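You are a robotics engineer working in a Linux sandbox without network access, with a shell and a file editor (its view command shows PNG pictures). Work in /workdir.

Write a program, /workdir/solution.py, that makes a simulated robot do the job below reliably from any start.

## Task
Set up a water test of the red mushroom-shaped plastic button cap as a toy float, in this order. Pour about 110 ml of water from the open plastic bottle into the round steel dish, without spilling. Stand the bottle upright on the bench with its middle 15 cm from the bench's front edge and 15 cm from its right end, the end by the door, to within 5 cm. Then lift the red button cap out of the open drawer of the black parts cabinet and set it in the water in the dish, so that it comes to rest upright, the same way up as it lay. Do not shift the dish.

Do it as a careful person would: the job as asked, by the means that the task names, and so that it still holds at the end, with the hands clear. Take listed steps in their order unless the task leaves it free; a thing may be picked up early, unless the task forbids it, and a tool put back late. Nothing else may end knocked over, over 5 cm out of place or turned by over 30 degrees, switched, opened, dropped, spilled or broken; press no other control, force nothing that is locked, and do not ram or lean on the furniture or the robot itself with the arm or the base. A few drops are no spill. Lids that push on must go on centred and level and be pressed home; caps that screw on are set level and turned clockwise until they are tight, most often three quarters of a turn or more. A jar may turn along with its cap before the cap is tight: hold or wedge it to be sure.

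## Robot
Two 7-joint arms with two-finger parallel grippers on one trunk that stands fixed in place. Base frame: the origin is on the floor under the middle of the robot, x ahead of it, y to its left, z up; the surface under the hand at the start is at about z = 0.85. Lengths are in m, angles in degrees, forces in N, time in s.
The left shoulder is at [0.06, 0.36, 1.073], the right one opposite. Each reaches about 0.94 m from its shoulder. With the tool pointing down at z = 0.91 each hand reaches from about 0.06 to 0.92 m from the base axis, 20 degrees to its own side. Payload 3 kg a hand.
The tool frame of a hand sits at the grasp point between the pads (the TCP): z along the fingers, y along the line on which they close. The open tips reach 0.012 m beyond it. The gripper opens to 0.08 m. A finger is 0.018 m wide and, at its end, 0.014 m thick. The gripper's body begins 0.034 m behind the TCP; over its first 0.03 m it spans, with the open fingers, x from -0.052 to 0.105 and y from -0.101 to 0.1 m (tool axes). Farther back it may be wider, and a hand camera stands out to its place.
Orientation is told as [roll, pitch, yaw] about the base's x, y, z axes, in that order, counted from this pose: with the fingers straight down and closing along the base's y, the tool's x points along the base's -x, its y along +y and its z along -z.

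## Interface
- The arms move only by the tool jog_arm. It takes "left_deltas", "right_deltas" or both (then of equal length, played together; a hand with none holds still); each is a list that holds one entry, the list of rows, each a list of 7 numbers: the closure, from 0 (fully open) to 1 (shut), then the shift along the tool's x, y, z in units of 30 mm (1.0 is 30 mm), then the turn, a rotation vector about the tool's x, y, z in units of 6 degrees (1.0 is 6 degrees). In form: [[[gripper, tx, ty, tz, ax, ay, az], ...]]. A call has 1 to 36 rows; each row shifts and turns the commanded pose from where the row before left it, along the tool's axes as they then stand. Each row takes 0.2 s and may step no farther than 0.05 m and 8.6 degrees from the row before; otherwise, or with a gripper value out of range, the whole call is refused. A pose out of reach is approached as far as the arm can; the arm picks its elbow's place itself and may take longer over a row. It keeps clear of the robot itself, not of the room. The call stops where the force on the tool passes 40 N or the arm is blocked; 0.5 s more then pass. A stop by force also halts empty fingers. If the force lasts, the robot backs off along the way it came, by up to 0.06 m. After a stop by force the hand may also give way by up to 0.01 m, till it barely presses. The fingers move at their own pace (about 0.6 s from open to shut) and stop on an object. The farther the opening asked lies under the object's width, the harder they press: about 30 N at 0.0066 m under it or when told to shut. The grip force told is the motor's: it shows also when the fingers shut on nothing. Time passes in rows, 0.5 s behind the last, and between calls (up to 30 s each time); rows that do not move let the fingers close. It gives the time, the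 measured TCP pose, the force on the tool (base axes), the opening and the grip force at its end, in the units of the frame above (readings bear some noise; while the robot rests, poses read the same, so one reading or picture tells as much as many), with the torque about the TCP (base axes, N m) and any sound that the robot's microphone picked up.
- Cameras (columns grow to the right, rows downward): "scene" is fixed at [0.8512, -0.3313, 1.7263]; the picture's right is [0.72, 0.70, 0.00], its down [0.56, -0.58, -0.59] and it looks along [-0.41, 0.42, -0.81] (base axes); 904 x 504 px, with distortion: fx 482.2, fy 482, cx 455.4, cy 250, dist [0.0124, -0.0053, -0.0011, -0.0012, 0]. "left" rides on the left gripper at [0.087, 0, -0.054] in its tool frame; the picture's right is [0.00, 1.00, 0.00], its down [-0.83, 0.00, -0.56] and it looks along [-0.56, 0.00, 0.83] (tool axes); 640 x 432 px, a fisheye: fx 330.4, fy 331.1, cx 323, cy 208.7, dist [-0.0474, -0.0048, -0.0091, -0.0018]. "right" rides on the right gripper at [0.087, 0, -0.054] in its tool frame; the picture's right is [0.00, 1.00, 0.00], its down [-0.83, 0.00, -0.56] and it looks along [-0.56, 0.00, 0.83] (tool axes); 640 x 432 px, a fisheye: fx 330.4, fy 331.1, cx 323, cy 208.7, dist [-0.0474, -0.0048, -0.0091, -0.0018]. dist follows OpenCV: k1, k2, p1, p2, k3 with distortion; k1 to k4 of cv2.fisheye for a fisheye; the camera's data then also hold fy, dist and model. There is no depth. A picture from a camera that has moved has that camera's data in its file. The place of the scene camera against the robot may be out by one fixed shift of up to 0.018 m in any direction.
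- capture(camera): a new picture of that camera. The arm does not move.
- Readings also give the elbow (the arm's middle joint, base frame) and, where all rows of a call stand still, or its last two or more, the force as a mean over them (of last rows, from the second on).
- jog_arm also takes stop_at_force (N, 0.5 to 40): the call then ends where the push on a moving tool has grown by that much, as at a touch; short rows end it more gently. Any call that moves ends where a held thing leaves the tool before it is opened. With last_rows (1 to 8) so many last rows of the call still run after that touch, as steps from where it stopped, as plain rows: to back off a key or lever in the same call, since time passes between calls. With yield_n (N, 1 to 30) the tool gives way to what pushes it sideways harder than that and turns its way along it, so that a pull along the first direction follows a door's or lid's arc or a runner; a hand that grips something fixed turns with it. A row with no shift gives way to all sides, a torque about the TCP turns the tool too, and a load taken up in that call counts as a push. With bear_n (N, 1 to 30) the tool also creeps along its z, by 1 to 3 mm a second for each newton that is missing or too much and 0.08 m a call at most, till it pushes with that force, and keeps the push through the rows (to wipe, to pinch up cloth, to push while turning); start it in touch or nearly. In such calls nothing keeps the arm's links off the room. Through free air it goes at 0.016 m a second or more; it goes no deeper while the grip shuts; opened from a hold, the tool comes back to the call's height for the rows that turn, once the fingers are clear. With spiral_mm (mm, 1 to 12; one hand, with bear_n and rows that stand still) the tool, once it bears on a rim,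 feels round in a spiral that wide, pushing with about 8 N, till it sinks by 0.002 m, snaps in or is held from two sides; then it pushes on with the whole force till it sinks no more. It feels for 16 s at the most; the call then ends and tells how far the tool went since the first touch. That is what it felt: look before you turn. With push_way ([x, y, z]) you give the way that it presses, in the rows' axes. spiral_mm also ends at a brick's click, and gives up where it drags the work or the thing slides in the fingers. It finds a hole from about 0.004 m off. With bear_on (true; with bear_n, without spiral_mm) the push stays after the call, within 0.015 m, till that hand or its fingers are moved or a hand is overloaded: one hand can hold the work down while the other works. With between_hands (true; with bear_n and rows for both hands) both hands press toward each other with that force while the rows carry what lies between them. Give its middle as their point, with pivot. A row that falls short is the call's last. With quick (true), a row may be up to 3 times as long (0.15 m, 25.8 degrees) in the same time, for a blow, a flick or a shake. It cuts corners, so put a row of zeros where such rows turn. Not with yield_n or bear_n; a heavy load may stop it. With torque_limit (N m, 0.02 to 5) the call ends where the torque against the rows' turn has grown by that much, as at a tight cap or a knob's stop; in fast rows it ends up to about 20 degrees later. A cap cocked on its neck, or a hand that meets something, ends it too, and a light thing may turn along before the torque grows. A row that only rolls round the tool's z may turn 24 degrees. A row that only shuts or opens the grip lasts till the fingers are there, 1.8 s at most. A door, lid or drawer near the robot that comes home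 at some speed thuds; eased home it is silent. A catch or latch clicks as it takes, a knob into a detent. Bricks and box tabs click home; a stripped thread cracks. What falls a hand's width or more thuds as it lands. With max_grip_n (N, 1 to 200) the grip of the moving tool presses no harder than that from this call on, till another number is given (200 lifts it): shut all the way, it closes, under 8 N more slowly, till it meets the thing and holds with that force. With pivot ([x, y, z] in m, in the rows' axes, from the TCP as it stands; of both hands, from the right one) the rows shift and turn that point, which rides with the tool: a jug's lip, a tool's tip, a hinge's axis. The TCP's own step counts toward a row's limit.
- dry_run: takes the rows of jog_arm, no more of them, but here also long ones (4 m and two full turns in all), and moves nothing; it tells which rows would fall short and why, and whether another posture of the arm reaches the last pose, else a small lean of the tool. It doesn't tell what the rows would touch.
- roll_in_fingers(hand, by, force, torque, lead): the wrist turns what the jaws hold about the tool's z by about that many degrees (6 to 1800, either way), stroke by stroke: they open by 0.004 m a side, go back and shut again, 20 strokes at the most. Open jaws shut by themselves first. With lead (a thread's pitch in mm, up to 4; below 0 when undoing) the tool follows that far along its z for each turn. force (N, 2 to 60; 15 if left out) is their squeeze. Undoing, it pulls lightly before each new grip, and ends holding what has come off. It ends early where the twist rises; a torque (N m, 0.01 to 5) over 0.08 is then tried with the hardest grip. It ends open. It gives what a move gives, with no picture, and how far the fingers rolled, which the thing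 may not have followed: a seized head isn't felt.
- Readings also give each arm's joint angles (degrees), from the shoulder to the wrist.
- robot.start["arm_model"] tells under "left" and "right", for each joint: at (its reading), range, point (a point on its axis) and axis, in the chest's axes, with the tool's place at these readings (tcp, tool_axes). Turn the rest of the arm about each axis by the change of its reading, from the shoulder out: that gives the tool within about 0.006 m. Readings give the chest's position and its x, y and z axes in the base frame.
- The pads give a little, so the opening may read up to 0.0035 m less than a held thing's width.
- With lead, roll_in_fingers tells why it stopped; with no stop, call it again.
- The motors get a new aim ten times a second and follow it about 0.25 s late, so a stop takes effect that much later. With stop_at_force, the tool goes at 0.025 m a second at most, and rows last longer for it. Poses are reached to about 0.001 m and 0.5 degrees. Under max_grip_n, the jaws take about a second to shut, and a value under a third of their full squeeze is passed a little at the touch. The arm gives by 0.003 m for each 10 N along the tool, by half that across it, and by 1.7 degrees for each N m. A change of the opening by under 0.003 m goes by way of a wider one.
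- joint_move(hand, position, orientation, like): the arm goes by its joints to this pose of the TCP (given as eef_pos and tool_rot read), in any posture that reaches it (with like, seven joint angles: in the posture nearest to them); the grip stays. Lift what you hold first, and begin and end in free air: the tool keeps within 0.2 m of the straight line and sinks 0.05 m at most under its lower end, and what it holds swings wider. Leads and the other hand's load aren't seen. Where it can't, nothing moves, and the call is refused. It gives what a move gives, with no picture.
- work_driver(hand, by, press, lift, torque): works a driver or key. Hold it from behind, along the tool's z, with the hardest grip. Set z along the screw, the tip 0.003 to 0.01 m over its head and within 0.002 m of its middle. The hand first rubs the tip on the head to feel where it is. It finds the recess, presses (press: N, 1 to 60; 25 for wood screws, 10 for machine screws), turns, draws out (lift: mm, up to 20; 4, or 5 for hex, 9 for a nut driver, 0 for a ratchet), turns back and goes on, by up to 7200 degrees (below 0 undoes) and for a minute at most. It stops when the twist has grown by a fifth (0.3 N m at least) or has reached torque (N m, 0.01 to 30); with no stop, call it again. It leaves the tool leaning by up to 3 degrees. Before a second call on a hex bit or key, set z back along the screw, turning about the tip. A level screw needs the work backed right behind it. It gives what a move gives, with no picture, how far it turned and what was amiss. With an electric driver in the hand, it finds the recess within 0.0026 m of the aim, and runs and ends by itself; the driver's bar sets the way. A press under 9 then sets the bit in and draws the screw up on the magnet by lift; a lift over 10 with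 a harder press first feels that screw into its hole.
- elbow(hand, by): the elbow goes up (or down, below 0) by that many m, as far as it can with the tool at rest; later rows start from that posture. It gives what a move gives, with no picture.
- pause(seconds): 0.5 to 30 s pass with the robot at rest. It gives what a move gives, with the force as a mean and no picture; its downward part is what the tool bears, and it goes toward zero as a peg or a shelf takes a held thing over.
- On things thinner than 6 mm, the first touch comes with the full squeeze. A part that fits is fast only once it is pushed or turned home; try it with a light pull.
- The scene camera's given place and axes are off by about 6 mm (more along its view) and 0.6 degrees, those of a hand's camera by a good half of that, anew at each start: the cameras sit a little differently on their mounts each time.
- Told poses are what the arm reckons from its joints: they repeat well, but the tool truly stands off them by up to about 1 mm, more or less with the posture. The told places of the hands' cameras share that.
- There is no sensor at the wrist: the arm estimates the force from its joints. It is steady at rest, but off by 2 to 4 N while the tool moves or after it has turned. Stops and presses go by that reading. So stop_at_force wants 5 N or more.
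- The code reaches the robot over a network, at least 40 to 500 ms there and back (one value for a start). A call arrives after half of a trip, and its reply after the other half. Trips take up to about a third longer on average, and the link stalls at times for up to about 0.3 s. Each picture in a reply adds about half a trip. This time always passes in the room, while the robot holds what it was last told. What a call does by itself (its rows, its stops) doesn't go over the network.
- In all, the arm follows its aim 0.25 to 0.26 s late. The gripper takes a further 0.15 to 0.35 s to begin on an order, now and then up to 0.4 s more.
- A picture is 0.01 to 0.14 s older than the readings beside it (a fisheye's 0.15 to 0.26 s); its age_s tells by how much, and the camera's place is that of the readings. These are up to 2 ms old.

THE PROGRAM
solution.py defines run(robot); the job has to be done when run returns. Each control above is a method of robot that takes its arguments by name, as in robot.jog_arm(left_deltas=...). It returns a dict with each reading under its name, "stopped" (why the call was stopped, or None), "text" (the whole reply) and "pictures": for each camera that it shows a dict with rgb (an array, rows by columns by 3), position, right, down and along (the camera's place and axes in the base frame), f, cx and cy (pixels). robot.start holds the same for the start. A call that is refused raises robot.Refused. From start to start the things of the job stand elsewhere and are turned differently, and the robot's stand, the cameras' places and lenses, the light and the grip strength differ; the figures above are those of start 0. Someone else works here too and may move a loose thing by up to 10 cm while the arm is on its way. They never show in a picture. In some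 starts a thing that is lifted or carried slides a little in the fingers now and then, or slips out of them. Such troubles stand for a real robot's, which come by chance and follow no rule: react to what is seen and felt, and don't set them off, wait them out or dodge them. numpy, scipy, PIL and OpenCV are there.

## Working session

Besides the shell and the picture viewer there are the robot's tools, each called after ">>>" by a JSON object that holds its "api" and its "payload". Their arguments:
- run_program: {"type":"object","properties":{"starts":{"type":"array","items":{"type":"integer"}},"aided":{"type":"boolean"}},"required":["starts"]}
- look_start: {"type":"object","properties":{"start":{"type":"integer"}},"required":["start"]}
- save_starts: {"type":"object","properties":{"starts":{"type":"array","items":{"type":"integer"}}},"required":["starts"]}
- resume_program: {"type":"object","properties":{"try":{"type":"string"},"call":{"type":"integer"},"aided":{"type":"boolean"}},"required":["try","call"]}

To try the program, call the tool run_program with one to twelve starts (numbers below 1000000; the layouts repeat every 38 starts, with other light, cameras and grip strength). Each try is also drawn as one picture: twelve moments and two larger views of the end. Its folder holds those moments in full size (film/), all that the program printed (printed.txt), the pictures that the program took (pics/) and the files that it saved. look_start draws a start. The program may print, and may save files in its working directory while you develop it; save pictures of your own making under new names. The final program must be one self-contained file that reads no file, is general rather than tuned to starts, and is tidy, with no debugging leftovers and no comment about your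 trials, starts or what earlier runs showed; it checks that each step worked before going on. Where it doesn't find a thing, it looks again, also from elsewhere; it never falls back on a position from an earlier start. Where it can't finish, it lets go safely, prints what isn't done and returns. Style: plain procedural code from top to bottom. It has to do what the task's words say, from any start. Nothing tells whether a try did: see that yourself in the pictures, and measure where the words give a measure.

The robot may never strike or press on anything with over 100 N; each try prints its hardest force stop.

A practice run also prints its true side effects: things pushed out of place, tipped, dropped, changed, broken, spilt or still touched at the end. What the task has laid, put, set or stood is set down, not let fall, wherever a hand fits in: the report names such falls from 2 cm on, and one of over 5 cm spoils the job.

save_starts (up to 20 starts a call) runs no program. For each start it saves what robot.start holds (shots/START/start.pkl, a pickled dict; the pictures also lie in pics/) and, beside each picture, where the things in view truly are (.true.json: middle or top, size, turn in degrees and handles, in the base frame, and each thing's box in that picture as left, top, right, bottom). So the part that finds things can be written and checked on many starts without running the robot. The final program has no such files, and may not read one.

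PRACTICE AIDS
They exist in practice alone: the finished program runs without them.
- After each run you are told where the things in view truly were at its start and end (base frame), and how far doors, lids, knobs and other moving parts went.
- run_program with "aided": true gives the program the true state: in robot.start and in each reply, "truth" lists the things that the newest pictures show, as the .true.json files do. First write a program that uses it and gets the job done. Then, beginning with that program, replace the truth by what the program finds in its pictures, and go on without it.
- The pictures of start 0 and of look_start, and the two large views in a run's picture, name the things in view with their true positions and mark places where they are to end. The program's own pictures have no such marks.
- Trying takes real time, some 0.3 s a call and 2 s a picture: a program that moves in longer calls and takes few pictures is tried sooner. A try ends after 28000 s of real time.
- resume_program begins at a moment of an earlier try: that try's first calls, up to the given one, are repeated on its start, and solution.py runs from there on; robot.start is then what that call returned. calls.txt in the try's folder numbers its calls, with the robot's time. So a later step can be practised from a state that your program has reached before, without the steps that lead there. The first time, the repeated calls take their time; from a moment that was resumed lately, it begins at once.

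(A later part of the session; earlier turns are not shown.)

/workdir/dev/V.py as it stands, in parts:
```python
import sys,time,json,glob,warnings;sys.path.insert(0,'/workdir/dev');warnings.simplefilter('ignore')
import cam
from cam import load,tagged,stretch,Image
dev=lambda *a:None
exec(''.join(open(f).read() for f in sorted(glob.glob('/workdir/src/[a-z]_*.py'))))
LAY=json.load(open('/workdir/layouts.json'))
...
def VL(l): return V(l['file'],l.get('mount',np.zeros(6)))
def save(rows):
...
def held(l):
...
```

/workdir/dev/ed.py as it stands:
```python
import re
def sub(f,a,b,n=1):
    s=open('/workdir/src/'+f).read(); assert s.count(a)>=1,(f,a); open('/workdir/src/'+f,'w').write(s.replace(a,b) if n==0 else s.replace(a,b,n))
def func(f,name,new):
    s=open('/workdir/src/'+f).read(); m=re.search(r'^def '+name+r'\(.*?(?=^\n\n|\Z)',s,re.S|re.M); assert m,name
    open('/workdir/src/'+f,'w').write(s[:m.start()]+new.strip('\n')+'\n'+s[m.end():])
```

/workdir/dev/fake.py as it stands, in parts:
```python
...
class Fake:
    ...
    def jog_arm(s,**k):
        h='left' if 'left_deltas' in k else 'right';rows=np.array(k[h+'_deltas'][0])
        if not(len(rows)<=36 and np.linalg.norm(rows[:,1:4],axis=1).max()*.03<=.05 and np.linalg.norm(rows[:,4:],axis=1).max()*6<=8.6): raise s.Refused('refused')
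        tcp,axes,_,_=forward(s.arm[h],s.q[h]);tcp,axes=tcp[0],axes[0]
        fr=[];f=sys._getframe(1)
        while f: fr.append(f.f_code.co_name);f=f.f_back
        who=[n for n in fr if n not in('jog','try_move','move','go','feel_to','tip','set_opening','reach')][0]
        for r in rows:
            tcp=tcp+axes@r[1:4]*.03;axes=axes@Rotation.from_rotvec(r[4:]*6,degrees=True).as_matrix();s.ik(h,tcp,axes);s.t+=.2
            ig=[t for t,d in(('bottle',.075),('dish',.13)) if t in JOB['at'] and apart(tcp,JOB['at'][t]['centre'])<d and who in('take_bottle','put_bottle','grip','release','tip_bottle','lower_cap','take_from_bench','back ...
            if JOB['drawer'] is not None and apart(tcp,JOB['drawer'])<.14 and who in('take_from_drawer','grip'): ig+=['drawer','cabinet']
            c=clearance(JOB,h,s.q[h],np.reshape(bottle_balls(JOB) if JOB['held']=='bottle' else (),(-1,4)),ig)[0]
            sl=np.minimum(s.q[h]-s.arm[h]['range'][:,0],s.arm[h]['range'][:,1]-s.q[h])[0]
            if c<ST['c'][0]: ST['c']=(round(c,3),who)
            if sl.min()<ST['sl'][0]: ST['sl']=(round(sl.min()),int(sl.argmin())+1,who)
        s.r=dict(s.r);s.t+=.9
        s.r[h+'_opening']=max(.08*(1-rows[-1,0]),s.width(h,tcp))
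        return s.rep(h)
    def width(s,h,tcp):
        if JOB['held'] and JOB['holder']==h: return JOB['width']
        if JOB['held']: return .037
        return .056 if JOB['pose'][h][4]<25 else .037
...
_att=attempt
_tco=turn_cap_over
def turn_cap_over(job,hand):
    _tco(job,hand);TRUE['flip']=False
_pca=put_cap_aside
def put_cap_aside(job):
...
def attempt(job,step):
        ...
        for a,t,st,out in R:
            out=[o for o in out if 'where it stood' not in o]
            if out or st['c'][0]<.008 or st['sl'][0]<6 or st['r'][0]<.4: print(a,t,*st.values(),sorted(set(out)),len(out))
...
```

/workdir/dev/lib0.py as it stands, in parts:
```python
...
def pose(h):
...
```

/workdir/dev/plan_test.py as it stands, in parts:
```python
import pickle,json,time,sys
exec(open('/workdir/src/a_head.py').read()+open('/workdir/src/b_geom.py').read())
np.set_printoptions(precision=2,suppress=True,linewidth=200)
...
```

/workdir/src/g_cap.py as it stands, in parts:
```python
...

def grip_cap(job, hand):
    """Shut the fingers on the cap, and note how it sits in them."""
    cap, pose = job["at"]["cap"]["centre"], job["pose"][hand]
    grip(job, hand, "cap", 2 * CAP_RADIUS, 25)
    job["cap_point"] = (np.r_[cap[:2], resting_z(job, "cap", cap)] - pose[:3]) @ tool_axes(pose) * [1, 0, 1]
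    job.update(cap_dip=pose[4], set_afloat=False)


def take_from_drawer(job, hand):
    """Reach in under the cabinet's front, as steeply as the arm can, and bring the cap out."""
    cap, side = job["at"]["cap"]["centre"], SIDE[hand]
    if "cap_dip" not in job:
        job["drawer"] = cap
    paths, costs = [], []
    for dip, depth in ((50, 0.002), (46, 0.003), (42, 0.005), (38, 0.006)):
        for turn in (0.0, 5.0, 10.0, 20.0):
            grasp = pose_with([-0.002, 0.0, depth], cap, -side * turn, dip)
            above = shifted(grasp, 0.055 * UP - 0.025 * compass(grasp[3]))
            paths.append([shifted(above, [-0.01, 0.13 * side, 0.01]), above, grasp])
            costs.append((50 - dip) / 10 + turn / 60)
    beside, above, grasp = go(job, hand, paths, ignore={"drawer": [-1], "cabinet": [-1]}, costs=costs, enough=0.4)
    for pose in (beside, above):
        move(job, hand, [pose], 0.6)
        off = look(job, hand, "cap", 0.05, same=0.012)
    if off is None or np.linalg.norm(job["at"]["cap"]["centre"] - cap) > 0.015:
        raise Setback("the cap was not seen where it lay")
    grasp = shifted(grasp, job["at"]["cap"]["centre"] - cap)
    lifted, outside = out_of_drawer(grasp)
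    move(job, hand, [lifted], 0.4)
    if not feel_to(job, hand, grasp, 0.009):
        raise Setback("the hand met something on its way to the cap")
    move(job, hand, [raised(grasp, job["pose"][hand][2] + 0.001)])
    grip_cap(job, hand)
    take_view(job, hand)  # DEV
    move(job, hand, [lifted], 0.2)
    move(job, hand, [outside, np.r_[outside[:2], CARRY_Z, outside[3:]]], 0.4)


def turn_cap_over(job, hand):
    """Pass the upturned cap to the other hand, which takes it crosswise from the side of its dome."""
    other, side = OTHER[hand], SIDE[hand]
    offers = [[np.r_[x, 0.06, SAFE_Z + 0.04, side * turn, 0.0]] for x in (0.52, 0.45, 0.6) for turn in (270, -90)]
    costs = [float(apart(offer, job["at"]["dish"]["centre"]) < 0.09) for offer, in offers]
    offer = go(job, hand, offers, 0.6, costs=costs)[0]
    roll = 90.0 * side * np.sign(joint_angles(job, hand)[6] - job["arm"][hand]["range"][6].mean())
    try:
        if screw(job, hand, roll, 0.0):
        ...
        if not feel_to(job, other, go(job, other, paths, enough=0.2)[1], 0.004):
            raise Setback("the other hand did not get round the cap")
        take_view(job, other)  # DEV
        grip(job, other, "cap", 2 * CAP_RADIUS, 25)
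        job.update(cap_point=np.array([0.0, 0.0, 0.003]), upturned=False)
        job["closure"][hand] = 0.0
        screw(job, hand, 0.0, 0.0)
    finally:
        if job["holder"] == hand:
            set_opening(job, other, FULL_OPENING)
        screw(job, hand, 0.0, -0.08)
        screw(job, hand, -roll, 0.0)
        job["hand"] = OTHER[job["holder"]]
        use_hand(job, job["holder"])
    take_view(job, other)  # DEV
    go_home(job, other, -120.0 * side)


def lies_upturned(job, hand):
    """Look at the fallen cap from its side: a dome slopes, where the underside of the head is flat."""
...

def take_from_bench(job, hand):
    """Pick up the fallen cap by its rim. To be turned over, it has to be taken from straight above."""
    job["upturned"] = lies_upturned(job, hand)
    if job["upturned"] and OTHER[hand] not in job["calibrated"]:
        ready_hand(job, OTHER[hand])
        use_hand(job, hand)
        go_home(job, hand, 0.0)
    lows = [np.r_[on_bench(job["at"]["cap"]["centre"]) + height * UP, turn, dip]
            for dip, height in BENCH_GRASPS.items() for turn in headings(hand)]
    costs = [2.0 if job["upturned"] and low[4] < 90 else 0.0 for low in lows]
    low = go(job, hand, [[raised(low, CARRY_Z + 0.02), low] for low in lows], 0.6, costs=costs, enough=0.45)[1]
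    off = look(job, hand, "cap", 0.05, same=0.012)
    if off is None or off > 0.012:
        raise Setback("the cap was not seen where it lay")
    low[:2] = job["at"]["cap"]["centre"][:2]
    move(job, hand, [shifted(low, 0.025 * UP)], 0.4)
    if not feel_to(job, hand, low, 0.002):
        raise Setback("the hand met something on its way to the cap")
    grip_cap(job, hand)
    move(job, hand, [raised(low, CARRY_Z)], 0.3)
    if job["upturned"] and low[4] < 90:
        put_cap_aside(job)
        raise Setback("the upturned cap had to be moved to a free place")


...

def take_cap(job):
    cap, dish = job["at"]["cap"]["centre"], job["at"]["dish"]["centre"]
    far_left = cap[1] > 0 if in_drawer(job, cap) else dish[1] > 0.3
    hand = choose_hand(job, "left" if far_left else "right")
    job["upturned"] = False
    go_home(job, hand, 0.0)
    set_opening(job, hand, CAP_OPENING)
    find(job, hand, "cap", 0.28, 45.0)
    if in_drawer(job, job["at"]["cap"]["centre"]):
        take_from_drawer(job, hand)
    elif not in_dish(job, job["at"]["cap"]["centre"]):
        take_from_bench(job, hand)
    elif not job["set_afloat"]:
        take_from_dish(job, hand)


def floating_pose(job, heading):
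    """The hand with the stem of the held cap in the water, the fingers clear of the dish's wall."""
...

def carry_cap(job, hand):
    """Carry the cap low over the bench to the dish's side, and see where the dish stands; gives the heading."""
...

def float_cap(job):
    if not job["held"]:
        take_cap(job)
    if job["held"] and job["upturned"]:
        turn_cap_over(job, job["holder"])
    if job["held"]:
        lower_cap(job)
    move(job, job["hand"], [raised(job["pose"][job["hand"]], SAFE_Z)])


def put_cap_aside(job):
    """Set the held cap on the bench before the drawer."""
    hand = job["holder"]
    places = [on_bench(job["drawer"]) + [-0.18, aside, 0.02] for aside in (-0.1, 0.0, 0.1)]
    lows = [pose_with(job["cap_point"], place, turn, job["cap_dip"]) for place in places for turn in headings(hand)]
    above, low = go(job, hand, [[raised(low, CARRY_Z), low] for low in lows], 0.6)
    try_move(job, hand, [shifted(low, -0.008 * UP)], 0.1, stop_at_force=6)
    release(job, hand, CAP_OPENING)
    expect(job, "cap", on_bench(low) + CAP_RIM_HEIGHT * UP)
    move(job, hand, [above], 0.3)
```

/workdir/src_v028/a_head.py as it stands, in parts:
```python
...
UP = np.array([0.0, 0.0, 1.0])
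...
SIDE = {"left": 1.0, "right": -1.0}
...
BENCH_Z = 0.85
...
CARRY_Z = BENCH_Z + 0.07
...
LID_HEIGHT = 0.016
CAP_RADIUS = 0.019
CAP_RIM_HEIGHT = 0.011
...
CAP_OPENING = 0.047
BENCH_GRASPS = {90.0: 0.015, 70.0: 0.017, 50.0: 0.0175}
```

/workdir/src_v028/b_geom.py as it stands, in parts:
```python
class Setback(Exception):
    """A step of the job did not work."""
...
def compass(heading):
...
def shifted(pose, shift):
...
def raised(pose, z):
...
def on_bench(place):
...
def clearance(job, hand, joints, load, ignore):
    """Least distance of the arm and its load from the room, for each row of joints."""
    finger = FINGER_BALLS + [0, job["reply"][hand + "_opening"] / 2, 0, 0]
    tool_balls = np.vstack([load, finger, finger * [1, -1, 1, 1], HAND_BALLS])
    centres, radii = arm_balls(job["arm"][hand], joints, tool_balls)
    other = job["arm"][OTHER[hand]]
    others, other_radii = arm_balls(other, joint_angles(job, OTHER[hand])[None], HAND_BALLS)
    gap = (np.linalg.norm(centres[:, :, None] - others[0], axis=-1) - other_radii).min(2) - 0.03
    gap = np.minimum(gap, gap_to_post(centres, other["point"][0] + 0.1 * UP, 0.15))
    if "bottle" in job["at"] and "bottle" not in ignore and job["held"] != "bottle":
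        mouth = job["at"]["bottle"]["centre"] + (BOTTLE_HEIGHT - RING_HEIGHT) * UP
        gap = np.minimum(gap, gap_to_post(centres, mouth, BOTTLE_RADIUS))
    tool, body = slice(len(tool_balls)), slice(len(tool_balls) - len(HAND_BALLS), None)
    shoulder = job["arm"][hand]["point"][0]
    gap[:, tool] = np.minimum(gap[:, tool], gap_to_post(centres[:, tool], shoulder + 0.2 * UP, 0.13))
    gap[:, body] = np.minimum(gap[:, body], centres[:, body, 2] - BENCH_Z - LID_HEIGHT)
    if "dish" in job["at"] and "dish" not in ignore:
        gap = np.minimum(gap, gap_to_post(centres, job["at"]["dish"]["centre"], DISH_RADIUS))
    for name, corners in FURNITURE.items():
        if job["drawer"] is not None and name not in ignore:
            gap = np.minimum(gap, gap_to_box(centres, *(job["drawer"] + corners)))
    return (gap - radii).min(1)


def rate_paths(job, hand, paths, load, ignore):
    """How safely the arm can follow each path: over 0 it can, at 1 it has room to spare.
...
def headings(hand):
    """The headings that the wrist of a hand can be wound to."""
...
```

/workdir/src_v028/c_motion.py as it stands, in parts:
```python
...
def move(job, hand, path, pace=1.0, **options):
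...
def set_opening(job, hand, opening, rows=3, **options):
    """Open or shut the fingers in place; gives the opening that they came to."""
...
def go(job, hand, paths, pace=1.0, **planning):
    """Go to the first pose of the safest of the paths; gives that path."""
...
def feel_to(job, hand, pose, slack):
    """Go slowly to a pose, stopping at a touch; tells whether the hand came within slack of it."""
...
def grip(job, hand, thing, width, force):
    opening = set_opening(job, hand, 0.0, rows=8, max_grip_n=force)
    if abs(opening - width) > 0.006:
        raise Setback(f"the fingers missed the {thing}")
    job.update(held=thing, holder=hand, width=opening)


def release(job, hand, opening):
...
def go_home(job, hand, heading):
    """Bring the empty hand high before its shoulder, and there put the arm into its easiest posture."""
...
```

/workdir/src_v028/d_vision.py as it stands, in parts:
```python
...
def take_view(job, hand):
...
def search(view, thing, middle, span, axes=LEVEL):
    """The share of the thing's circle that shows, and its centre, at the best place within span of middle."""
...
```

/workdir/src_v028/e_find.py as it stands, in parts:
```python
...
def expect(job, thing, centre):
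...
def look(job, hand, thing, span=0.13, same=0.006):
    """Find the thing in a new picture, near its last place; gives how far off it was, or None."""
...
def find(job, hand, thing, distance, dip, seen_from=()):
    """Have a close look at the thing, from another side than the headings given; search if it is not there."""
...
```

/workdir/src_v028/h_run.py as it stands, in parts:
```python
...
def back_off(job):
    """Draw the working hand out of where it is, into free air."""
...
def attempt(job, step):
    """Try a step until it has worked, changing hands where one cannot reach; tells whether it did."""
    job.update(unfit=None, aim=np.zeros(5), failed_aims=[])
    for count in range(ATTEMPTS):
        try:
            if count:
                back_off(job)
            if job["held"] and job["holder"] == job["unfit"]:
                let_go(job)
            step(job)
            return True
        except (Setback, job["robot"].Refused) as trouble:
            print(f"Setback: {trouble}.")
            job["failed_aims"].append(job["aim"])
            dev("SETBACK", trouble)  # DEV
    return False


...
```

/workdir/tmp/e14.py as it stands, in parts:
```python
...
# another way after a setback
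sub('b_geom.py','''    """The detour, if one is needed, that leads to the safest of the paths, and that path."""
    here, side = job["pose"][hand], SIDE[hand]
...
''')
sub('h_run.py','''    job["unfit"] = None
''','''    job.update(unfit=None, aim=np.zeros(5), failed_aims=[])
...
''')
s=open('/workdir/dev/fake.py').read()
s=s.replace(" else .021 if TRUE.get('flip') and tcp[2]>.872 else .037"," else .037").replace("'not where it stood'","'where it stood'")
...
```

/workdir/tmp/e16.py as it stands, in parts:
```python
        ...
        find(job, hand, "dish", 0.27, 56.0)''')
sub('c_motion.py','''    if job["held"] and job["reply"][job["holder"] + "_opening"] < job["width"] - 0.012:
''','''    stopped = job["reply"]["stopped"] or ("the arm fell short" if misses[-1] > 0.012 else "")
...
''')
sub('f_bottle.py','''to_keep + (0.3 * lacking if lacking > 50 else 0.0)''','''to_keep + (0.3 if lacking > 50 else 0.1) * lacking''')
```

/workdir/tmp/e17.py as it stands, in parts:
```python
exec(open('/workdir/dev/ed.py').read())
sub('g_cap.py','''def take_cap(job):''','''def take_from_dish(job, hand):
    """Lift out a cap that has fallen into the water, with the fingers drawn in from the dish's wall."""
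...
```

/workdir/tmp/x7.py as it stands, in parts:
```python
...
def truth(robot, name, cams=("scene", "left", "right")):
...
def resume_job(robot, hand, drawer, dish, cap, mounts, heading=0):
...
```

```bash
cd /workdir && grep -n "holder\|screw\|upturned\|cap_dip" src/*.py | cut -c1-140 | grep -v "^src/g_cap.py:\(4[5-9]\|5[0-9]\|6[0-9]\|7[0-2]\):"; cat > tmp/e18.py <<'E'
exec(open('/workdir/dev/ed.py').read())
import glob
def drop(f,name):
    s=open('/workdir/src/'+f).read(); m=re.search(r'^def '+name+r'\(.*?^\n\n',s,re.S|re.M); assert m,name
    open('/workdir/src/'+f,'w').write(s[:m.start()]+s[m.end():])
drop('g_cap.py','turn_cap_over'); drop('c_motion.py','screw')
func('g_cap.py','take_from_bench','''
def reach_down(job, hand, low):
    """Look once more at the cap on the bench, and go down round it; gives the pose as corrected."""
    before = job["at"]["cap"]["centre"]
    off = look(job, hand, "cap", 0.05, same=0.012)
    if off is None or off > 0.012:
        raise Setback("the cap was not seen where it lay")
    low = shifted(low, on_bench(job["at"]["cap"]["centre"]) - on_bench(before))
    move(job, hand, [shifted(low, 0.025 * UP)], 0.4)
    if not feel_to(job, hand, low, 0.002):
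        raise Setback("the hand met something on its way to the cap")
    return low


def rolling_way(low):
    """From a grip that leans far back: lift the cap, stand it on its rim, and roll it on past the upright."""
    ahead = compass(low[3])
    flat = np.r_[low[:4], ROLL_DIPS[1]]
    return [shifted(low, 0.02 * UP), shifted(flat, 0.02 * UP), shifted(flat, 0.005 * UP),
            shifted(flat, 0.004 * UP - 0.007 * ahead), shifted(flat, -0.02 * ahead)]


def roll_cap_over(job, hand):
    """Roll the upturned cap onto its stem where it lies; tells whether there was room for that."""
    cap, near = on_bench(job["at"]["cap"]["centre"]), {"lid": range(-6, 0)}
    lows = [np.r_[cap + 0.002 * compass(turn) + ROLL_HEIGHT * UP, turn, ROLL_DIPS[0]] for turn in headings(hand)]
    paths = [[raised(low, CARRY_Z), low, *rolling_way(low)] for low in lows]
    if rate_paths(job, hand, paths, (), near)[0].max() < 0.15:
        return False
    low = reach_down(job, hand, go(job, hand, paths, 0.6, ignore=near, enough=0.15)[1])
    grip_cap(job, hand, 12)
    way = rolling_way(low)
    move(job, hand, way[:2], 0.5)
    if not feel_to(job, hand, way[2], 0.004):
        raise Setback("the hand met something while it turned the cap")
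    move(job, hand, way[3:], 0.15)
    take_view(job, hand)  # DEV
    release(job, hand, CAP_OPENING)
    expect(job, "cap", on_bench(way[-1]) + CAP_RIM_HEIGHT * UP)
    return True


def take_from_bench(job, hand):
    """Pick up the fallen cap by its rim, unless it first has to be turned over."""
    upturned = lies_upturned(job, hand)
    if upturned and roll_cap_over(job, hand):
        raise Setback("the cap lay upside down and had to be rolled over")
    lows = [np.r_[on_bench(job["at"]["cap"]["centre"]) + height * UP, turn, dip]
            for dip, height in BENCH_GRASPS.items() for turn in headings(hand)]
    paths = [[raised(low, CARRY_Z + 0.02), low] for low in lows]
    low = reach_down(job, hand, go(job, hand, paths, 0.6, enough=0.45)[1])
    grip_cap(job, hand)
    move(job, hand, [raised(low, CARRY_Z)], 0.3)
    if upturned:
        put_cap_aside(job)
        raise Setback("the cap lay upside down and had to be moved to a free place")
''')
sub('g_cap.py','def grip_cap(job, hand):','def grip_cap(job, hand, force=25):')
sub('g_cap.py','2 * CAP_RADIUS, 25)','2 * CAP_RADIUS, force)')
sub('g_cap.py','''    job["upturned"] = False
''','')
sub('g_cap.py','''    if job["held"] and job["upturned"]:
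        turn_cap_over(job, job["holder"])
''','')
sub('c_motion.py','held=thing, holder=hand,','held=thing,')
for f in ('c_motion.py','f_bottle.py','g_cap.py','h_run.py'): sub(f,'job["holder"]','job["hand"]',0)
sub('b_geom.py','''centres[:, body, 2] - BENCH_Z - LID_HEIGHT)''','''centres[:, body, 2] - BENCH_Z - LID_HEIGHT * ("lid" not in ignore))''')
open('/workdir/src/a_head.py','a').write('''
# How an upturned cap is rolled over: the dips at which it is gripped and let go, and the TCP's height.
ROLL_DIPS = (112.0, 36.0)
ROLL_HEIGHT = 0.0165
''')
E
python3 tmp/e18.py
cat tmp/base.py > tmp/x7.py; cat >> tmp/x7.py <<'E'


def run(robot):
    hand = "right"
    job = resume_job(robot, hand, (.877, -.029), (.355, .266), (.355, .266), {"right"}, 20)
    job["mount"]["right"] = np.array([-.0015, -.0018, -.0016, -.0035, 0, 0])
    job.update(held="cap", width=.0367, cap_point=np.array([0, 0, .002]), set_afloat=False)
    job["closure"][hand] = 1.0
    def T():
        t = truth(robot, "mushroom button cap", ["right", "scene"]); return t and (t["centre"], t["tilt"])
    try:
        put_cap_aside(job)
    except Setback as e:
        print(e)
    for n in range(14):
        try:
            back_off(job)
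            go_home(job, hand, 0.0)
            set_opening(job, hand, CAP_OPENING)
            find(job, hand, "cap", 0.28, 45.0)
            t = T(); u = lies_upturned(job, hand)
            r = roll_cap_over(job, hand)
            print(t, u, r, job["pose"][hand].round(3), T())
            job["failed_aims"] = [job["aim"]]
            if not r:
                take_from_bench(job, hand); put_cap_aside(job)
        except Setback as e:
            print(e)
            if job["held"]: put_cap_aside(job)
E
./mk tmp/x7.py
```

```text
src/c_motion.py:33:    if job["held"] and ("left the tool" in stopped or job["reply"][job["holder"] + "_opening"] < job["width"] - 0.012):
src/c_motion.py:71:def screw(job, hand, roll, advance):
src/c_motion.py:108:    job.update(held=thing, holder=hand, width=opening)
src/f_bottle.py:49:    view = take_view(job, job["holder"])
src/f_bottle.py:50:    tcp, tool = measured(job, job["holder"])
src/f_bottle.py:68:    return job["pose"][job["holder"]][4] - job["upright"]
src/f_bottle.py:73:    hand = job["holder"]
src/f_bottle.py:106:    here = job["pose"][job["holder"]]
src/f_bottle.py:108:        move(job, job["holder"], [np.r_[here[:3] + rise * UP, here[3] + turn, job["upright"]]], 0.4)
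src/f_bottle.py:136:    hand = job["holder"]
src/f_bottle.py:162:    hand, upright = job["holder"], job["upright"]
src/g_cap.py:15:    job.update(cap_dip=pose[4], set_afloat=False)
src/g_cap.py:21:    if "cap_dip" not in job:
src/g_cap.py:73:        job["hand"] = OTHER[job["holder"]]
src/g_cap.py:74:        use_hand(job, job["holder"])
src/g_cap.py:79:def lies_upturned(job, hand):
src/g_cap.py:91:    job["upturned"] = lies_upturned(job, hand)
src/g_cap.py:92:    if job["upturned"] and OTHER[hand] not in job["calibrated"]:
src/g_cap.py:98:    costs = [2.0 if job["upturned"] and low[4] < 90 else 0.0 for low in lows]
src/g_cap.py:109:    if job["upturned"] and low[4] < 90:
src/g_cap.py:111:        raise Setback("the upturned cap had to be moved to a free place")
src/g_cap.py:137:    job["upturned"] = False
src/g_cap.py:151:    dip = max(job["cap_dip"], min(job["cap_dip"] + 8, 55.0))
src/g_cap.py:177:    hand = job["holder"]
src/g_cap.py:194:    if job["held"] and job["upturned"]:
src/g_cap.py:195:        turn_cap_over(job, job["holder"])
src/g_cap.py:203:    hand = job["holder"]
src/g_cap.py:205:    lows = [pose_with(job["cap_point"], place, turn, job["cap_dip"]) for place in places for turn in headings(hand)]
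src/h_run.py:34:            if job["held"] and job["holder"] == job["unfit"]:
1298 solution.py
```

>>> {"api": "resume_program", "payload": {"try": "027_start93", "call": 83, "aided": true}}

```text
start 93: the program ran to its end; ended at 1000 s after 321 calls; force stops 0; side effects: none; picture: runs/032_start93/film.png
truly, at the start (base frame, m): distilled water bottle middle [0.436, -0.312, 0.929], turned 50.0 degrees; parts dish middle [0.355, 0.266, 0.867], turned 26.0 degrees; bench front strip top [0.41, 0.6, 0.85], turned -90.0 degrees; mushroom button cap middle [0.877, -0.029, 0.907], turned -90.0 degrees; lid middle [0.6, -0.23, 0.858], turned -90.0 degrees; sweep button middle [0.587, 0.508, 0.883], slid to -0.0 (shut 0.0, open 0.003); relay middle [0.96, -0.07, 1.11], turned -90.0 degrees; battery pack middle [0.641, 0.512, 0.896], turned -90.0 degrees; servo tester switch middle [0.587, 0.544, 0.882], turned to -12.0 degrees (shut -12.0, open 12.0); servo horn middle [0.649, 0.578, 0.921], turned to -0.0 degrees (shut -92.0, open 92.0); servo tester middle [0.615, 0.55, 0.884], turned -90.0 degrees; servo angle dial middle [0.591, 0.588, 0.889], turned to -0.0 degrees (shut -90.0, open 90.0); motors drawer middle [1.019, -0.059, 1.157], slid to 0.0 (shut 0.0, open 0.118); fifth-lowest-row far-right drawer middle [1.015, -0.059, 1.112], slid to 0.004 (shut 0.0, open 0.118); project box middle [0.877, -0.029, 0.886], turned -90.0 degrees
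truly, at the end (base frame, m): distilled water bottle middle [0.425, -0.223, 0.929], turned -25.0 degrees; parts dish middle [0.355, 0.266, 0.867], turned 26.0 degrees; bench front strip top [0.41, 0.6, 0.85], turned -90.0 degrees; mushroom button cap middle [0.694, -0.052, 0.859], turned 99.0 degrees; project box middle [0.877, -0.027, 0.886], turned -90.0 degrees; lid middle [0.6, -0.23, 0.858], turned -90.0 degrees; bottom-row far-right drawer middle [0.903, -0.029, 0.889], slid to 0.1151 (shut 0.0, open 0.118); small motor middle [0.934, -0.043, 0.881], turned -10.0 degrees; link box middle [0.976, 0.071, 0.882], turned -95.0 degrees; narrow perfboard middle [0.98, -0.015, 0.962], turned -90.0 degrees; angle bracket middle [0.975, 0.11, 0.893], turned -108.0 degrees; narrow printed plate middle [0.977, 0.09, 0.939], turned -90.0 degrees; control knob middle [0.967, 0.104, 0.956], turned -76.0 degrees; second-lowest-row far-right drawer middle [1.018, -0.029, 0.95], slid to 0.0 (shut 0.0, open 0.118); bottom-row centre-right drawer middle [1.018, 0.09, 0.889], slid to 0.0 (shut 0.0, open 0.118); third-lowest-row far-right drawer middle [1.018, -0.029, 1.011], slid to 0.0 (shut 0.0, open 0.118)
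truly, parts that move: sweep button slides from 0 (shut) to 3 (open) mm: -0 at the start, -0 to -0 on the way, -0 at the end; servo tester switch turns from -12 (shut) to 12 (open) degrees: -12 at the start, -12 to -12 on the way, -12 at the end; servo horn turns from -92 (shut) to 92 (open) degrees: -0 at the start, -0 to -0 on the way, -0 at the end; servo angle dial turns from -90 (shut) to 90 (open) degrees: -0 at the start, -0 to -0 on the way, -0 at the end; motors drawer slides from 0 (shut) to 118 (open) mm: 0 at the start, 0 to 0 on the way, 0 at the end; fifth-lowest-row far-right drawer slides from 0 (shut) to 118 (open) mm: 4 at the start, 4 to 4 on the way, 4 at the end; alcohol dispenser dish slides from 0 (shut) to 7 (open) mm: -0 at the start, -0 to -0 on the way, -0 at the end; bottom-row far-right drawer slides from 0 (shut) to 118 (open) mm: 115.1 at the start, 115.1 to 115.1 on the way, 115.1 at the end
([0.695, 0.071, 0.859], 0) False True [  0.684   0.085   0.866 -50.019  36.3  ] ([0.671, 0.101, 0.859], 180)
([0.671, 0.101, 0.859], 180) True True [   0.68     0.085    0.867 -239.797   36.299] ([0.689, 0.072, 0.859], 0)
([0.689, 0.072, 0.859], 0) False True [  0.678   0.084   0.866 -50.361  36.2  ] ([0.673, 0.092, 0.859], 180)
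([0.673, 0.092, 0.859], 180) True True [   0.683    0.075    0.869 -240.3     35.9  ] ([0.695, 0.054, 0.859], 0)
([0.695, 0.054, 0.859], 0) False True [  0.684   0.065   0.866 -49.881  36.3  ] ([0.674, 0.078, 0.859], 180)
([0.674, 0.078, 0.859], 180) True True [   0.68     0.061    0.866 -249.756   35.7  ] ([0.682, 0.047, 0.859], 0)
the cap slipped out of the fingers
([0.703, 0.009, 0.859], 0) False True [  0.694   0.021   0.87  -50.3    36.   ] ([0.692, 0.022, 0.859], 180)
([0.692, 0.022, 0.859], 180) True True [   0.692    0.004    0.866 -269.819   35.8  ] ([0.694, -0.006, 0.859], 0)
([0.694, -0.006, 0.859], 0) False True [  0.685   0.008   0.867 -59.881  36.3  ] ([0.684, 0.011, 0.859], 180)
([0.684, 0.011, 0.859], 180) True True [   0.687   -0.008    0.867 -259.738   35.8  ] ([0.695, -0.03, 0.859], 0)
([0.695, -0.03, 0.859], 0) False True [  0.686  -0.016   0.865 -60.3    36.5  ] ([0.681, -0.009, 0.859], 180)
the cap slipped out of the fingers
([0.68, -0.011, 0.859], 180) True True [   0.686   -0.03     0.866 -250.296   36.099] ([0.694, -0.052, 0.859], 0)
```

```bash
cd /workdir && cat > tmp/e19.py <<'E'
exec(open('/workdir/dev/ed.py').read())
sub('g_cap.py','def grip_cap(job, hand, force=25):','def grip_cap(job, hand, surely_upright, force=25):')
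sub('g_cap.py','job.update(cap_dip=pose[4], set_afloat=False)','job.update(cap_dip=pose[4], surely_upright=surely_upright, set_afloat=False)')
sub('g_cap.py','''    cap, side = job["at"]["cap"]["centre"], SIDE[hand]
    if "cap_dip" not in job:
''','''    cap, side, untouched = job["at"]["cap"]["centre"], SIDE[hand], "cap_dip" not in job
    if untouched:
''')
sub('g_cap.py','''    grip_cap(job, hand)
    take_view(job, hand)  # DEV
    move(job, hand, [lifted], 0.2)''','''    grip_cap(job, hand, surely_upright=untouched)
    take_view(job, hand)  # DEV
    move(job, hand, [lifted], 0.2)''')
sub('g_cap.py','grip_cap(job, hand, 12)','grip_cap(job, hand, surely_upright=False, force=12)')
sub('g_cap.py','''    grip_cap(job, hand)
    move(job, hand, [raised(low, CARRY_Z)], 0.3)
    if upturned:
        put_cap_aside(job)
        raise Setback("the cap lay upside down and had to be moved to a free place")
''','''    grip_cap(job, hand, surely_upright=not upturned)
    move(job, hand, [raised(low, CARRY_Z)], 0.3)
''')
sub('g_cap.py','''    grip_cap(job, hand)
    move(job, hand, [above], 0.15)
    take_view(job, hand)  # DEV
    put_cap_aside(job)
    raise Setback("the cap had fallen into the dish and has to be set in anew")
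''','''    grip_cap(job, hand, surely_upright=False)
    move(job, hand, [above], 0.15)
    take_view(job, hand)  # DEV
''')
sub('g_cap.py','''        take_cap(job)
    if job["held"]:''','''        take_cap(job)
    if job["held"] and not job["surely_upright"]:
        put_cap_aside(job)
        raise Setback("the cap may be upside down and had to be put down at a free place")
    if job["held"]:''')
s=open('/workdir/src/g_cap.py').read()
i=s.index('def put_cap_aside'); j=s.index('def float_cap')
s=s[:j]+s[i:]+'\n\n'+s[j:i].rstrip('\n')+'\n'
open('/workdir/src/g_cap.py','w').write(s)
s=open('/workdir/dev/fake.py').read()
s=s.replace('''_tco=turn_cap_over
def turn_cap_over(job,hand):
    _tco(job,hand);TRUE['flip']=False
''','''_tco=roll_cap_over
def roll_cap_over(job,hand):
    r=_tco(job,hand)
    if r: TRUE['flip']=False;TRUE['cap']=job['at']['cap']['centre']
    return r
''').replace("JOB['holder']","JOB['hand']").replace("if 'where it stood' not in o]","if 'where it stood' not in o and 'rolled over' not in o]")
s=s.replace("            c=clearance(","            if 'roll_cap_over' in fr or who=='back_off': ig+=['lid']\n            c=clearance(")
open('/workdir/dev/fake.py','w').write(s)
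E
python3 tmp/e19.py && ./mk && timeout 570 python3 dev/fake.py flip 1 | sed -e 's/Setback: //g' -e 's/the cap may be upside down and had to be put down at a free place/ASIDE/' | cut -c1-200
```

```text
1246 solution.py
(1, 'flip', 0) 333 (0.011, 'back_off') (17.0, 4, 'put_bottle') (0.43, 'roll_cap_over') ['ASIDE.'] 1
(2, 'flip', 0) 258 (0.007, 'roll_cap_over') (16.0, 4, 'find') (0.28, 'roll_cap_over') [] 0
(3, 'flip', 0) 258 (0.01, 'reach_down') (19.0, 4, 'put_bottle') (0.39, 'roll_cap_over') [] 0
(6, 'flip', 0) 251 (0.008, 'roll_cap_over') (17.0, 4, 'find') (0.32, 'roll_cap_over') [] 0
(7, 'flip', 0) 301 (0.011, 'back_off') (16.0, 4, 'put_bottle') (0.43, 'roll_cap_over') ['ASIDE.'] 1
(9, 'flip', 0) 318 (0.011, 'back_off') (15.0, 4, 'put_bottle') (0.43, 'roll_cap_over') ['ASIDE.'] 1
(11, 'flip', 0) 398 (0.011, 'back_off') (15.0, 4, 'lies_upturned') (0.43, 'roll_cap_over') ['ASIDE.'] 2
(13, 'flip', 0) 299 (0.011, 'back_off') (22.0, 7, 'find') (0.43, 'roll_cap_over') ['ASIDE.'] 1
(14, 'flip', 0) 301 (0.011, 'back_off') (18.0, 4, 'find') (0.43, 'roll_cap_over') ['ASIDE.'] 1
(15, 'flip', 0) 295 (0.011, 'back_off') (21.0, 7, 'find') (0.43, 'roll_cap_over') ['ASIDE.'] 1
(17, 'flip', 0) 300 (0.011, 'back_off') (23.0, 7, 'find') (0.43, 'roll_cap_over') ['ASIDE.'] 1
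(19, 'flip', 0) 306 (0.011, 'back_off') (21.0, 7, 'find') (0.43, 'roll_cap_over') ['ASIDE.'] 1
(23, 'flip', 0) 301 (0.011, 'back_off') (17.0, 4, 'put_bottle') (0.43, 'roll_cap_over') ['ASIDE.'] 1
(24, 'flip', 0) 312 (0.011, 'back_off') (20.0, 4, 'put_bottle') (0.43, 'roll_cap_over') ['ASIDE.'] 1
(27, 'flip', 0) 319 (0.011, 'back_off') (21.0, 7, 'find') (0.43, 'roll_cap_over') ['ASIDE.'] 1
(30, 'flip', 0) 251 (0.011, 'back_off') (22.0, 7, 'find') (0.23, 'roll_cap_over') [] 0
(33, 'flip', 0) 258 (0.005, 'reach_down') (21.0, 4, 'find') (0.2, 'roll_cap_over') [] 0
(35, 'flip', 0) 305 (0.011, 'back_off') (24.0, 7, 'find') (0.43, 'roll_cap_over') ['ASIDE.'] 1
(36, 'flip', 0) 305 (0.011, 'back_off') (21.0, 7, 'find') (0.43, 'roll_cap_over') ['ASIDE.'] 1
38 runs, mean time 277.89473684210526
```

```bash
cd /workdir && (nohup python3 dev/fake.py flip 3 > tmp/fake2.txt 2>&1 &) ; sleep 3; cat tmp/base.py > tmp/x6.py; cat >> tmp/x6.py <<'E'


def run(robot):
    hand = "right"
    job = resume_job(robot, hand, (.877, -.029), (.355, .266), (.355, .266), {"right"}, 20)
    job["mount"]["right"] = np.array([-.0015, -.0018, -.0016, -.0035, 0, 0])
    job.update(held="cap", width=.0367, cap_point=np.array([0, 0, .002]), set_afloat=False, surely_upright=True)
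    job["closure"][hand] = 1.0
    def T():
        t = {t["name"]: t for t in robot.capture(camera=hand)["truth"]}
        return [(t[n]["centre"], t[n]["tilt"], t[n]["yaw"]) for n in ("mushroom button cap", "parts dish") if n in t]
    for k in range(8):
        try:
            if job["held"] and job["surely_upright"]:
                h = carry_cap(job, hand)
                low = shifted(floating_pose(job, h), .019 * compass(h) + .003 * UP)
                move(job, hand, [shifted(low, .035 * UP), low], .4)
                release(job, hand, .042)
                expect(job, "cap", on_bench(low) + .0185 * UP)
                move(job, hand, [shifted(low, .06 * UP)], .2)
                print("put", T())
            elif job["held"]:
                print("out", T())
                put_cap_aside(job)
            back_off(job); take_cap(job)
        except Setback as e:
            print("harness", e)
    print(attempt(job, float_cap))
    print(T())
E
./mk tmp/x6.py
```

```text
1296 solution.py
```

>>> {"api": "resume_program", "payload": {"try": "027_start93", "call": 83, "aided": true}}

```text
start 93: the program ran to its end; ended at 499 s after 124 calls; force stops 0; side effects: none; picture: runs/033_start93/film.png
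truly, at the start (base frame, m): distilled water bottle middle [0.436, -0.312, 0.929], turned 50.0 degrees; parts dish middle [0.355, 0.266, 0.867], turned 26.0 degrees; bench front strip top [0.41, 0.6, 0.85], turned -90.0 degrees; mushroom button cap middle [0.877, -0.029, 0.907], turned -90.0 degrees; lid middle [0.6, -0.23, 0.858], turned -90.0 degrees; sweep button middle [0.587, 0.508, 0.883], slid to -0.0 (shut 0.0, open 0.003); relay middle [0.96, -0.07, 1.11], turned -90.0 degrees; battery pack middle [0.641, 0.512, 0.896], turned -90.0 degrees; servo tester switch middle [0.587, 0.544, 0.882], turned to -12.0 degrees (shut -12.0, open 12.0); servo horn middle [0.649, 0.578, 0.921], turned to -0.0 degrees (shut -92.0, open 92.0); servo tester middle [0.615, 0.55, 0.884], turned -90.0 degrees; servo angle dial middle [0.591, 0.588, 0.889], turned to -0.0 degrees (shut -90.0, open 90.0); motors drawer middle [1.019, -0.059, 1.157], slid to 0.0 (shut 0.0, open 0.118); fifth-lowest-row far-right drawer middle [1.015, -0.059, 1.112], slid to 0.004 (shut 0.0, open 0.118); project box middle [0.877, -0.029, 0.886], turned -90.0 degrees
truly, at the end (base frame, m): distilled water bottle middle [0.425, -0.223, 0.929], turned -25.0 degrees; parts dish middle [0.362, 0.266, 0.867], turned 23.0 degrees; bench front strip top [0.41, 0.6, 0.85], turned -90.0 degrees; mushroom button cap middle [0.357, 0.26, 0.867], turned 11.0 degrees; sweep button middle [0.587, 0.508, 0.883], slid to -0.0 (shut 0.0, open 0.003); servo tester switch middle [0.587, 0.544, 0.882], turned to -12.0 degrees (shut -12.0, open 12.0); battery pack middle [0.641, 0.512, 0.896], turned -90.0 degrees; jumper wire middle [0.556, 0.628, 0.852], turned 50.0 degrees; alcohol dispenser dish middle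 [0.6, 0.9, 0.95], slid to -0.0 (shut 0.0, open 0.007); servo angle dial middle [0.591, 0.588, 0.889], turned to -0.0 degrees (shut -90.0, open 90.0)
truly, parts that move: sweep button slides from 0 (shut) to 3 (open) mm: -0 at the start, -0 to -0 on the way, -0 at the end; servo tester switch turns from -12 (shut) to 12 (open) degrees: -12 at the start, -12 to -12 on the way, -12 at the end; servo horn turns from -92 (shut) to 92 (open) degrees: -0 at the start, -0 to -0 on the way, -0 at the end; servo angle dial turns from -90 (shut) to 90 (open) degrees: -0 at the start, -0 to -0 on the way, -0 at the end; motors drawer slides from 0 (shut) to 118 (open) mm: 0 at the start, 0 to 0 on the way, 0 at the end; fifth-lowest-row far-right drawer slides from 0 (shut) to 118 (open) mm: 4 at the start, 4 to 4 on the way, 4 at the end; alcohol dispenser dish slides from 0 (shut) to 7 (open) mm: -0 at the start, -0 to -0 on the way, -0 at the end; bottom-row far-right drawer slides from 0 (shut) to 118 (open) mm: 115.1 at the start, 115.1 to 115.1 on the way, 115.1 at the end
put [([0.384, 0.27, 0.867], 0, -78.0), ([0.361, 0.266, 0.867], 0, 23.0)]
out [([0.384, 0.269, 0.914], 0, -79.0), ([0.362, 0.266, 0.867], 0, 23.0)]
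harness the cap slipped out of the fingers
harness the cap slipped out of the fingers
harness the cap lay upside down and had to be rolled over
harness the cap slipped out of the fingers
harness the cap lay upside down and had to be rolled over
True
[([0.357, 0.26, 0.867], 0, 11.0), ([0.362, 0.266, 0.867], 0, 23.0)]
```

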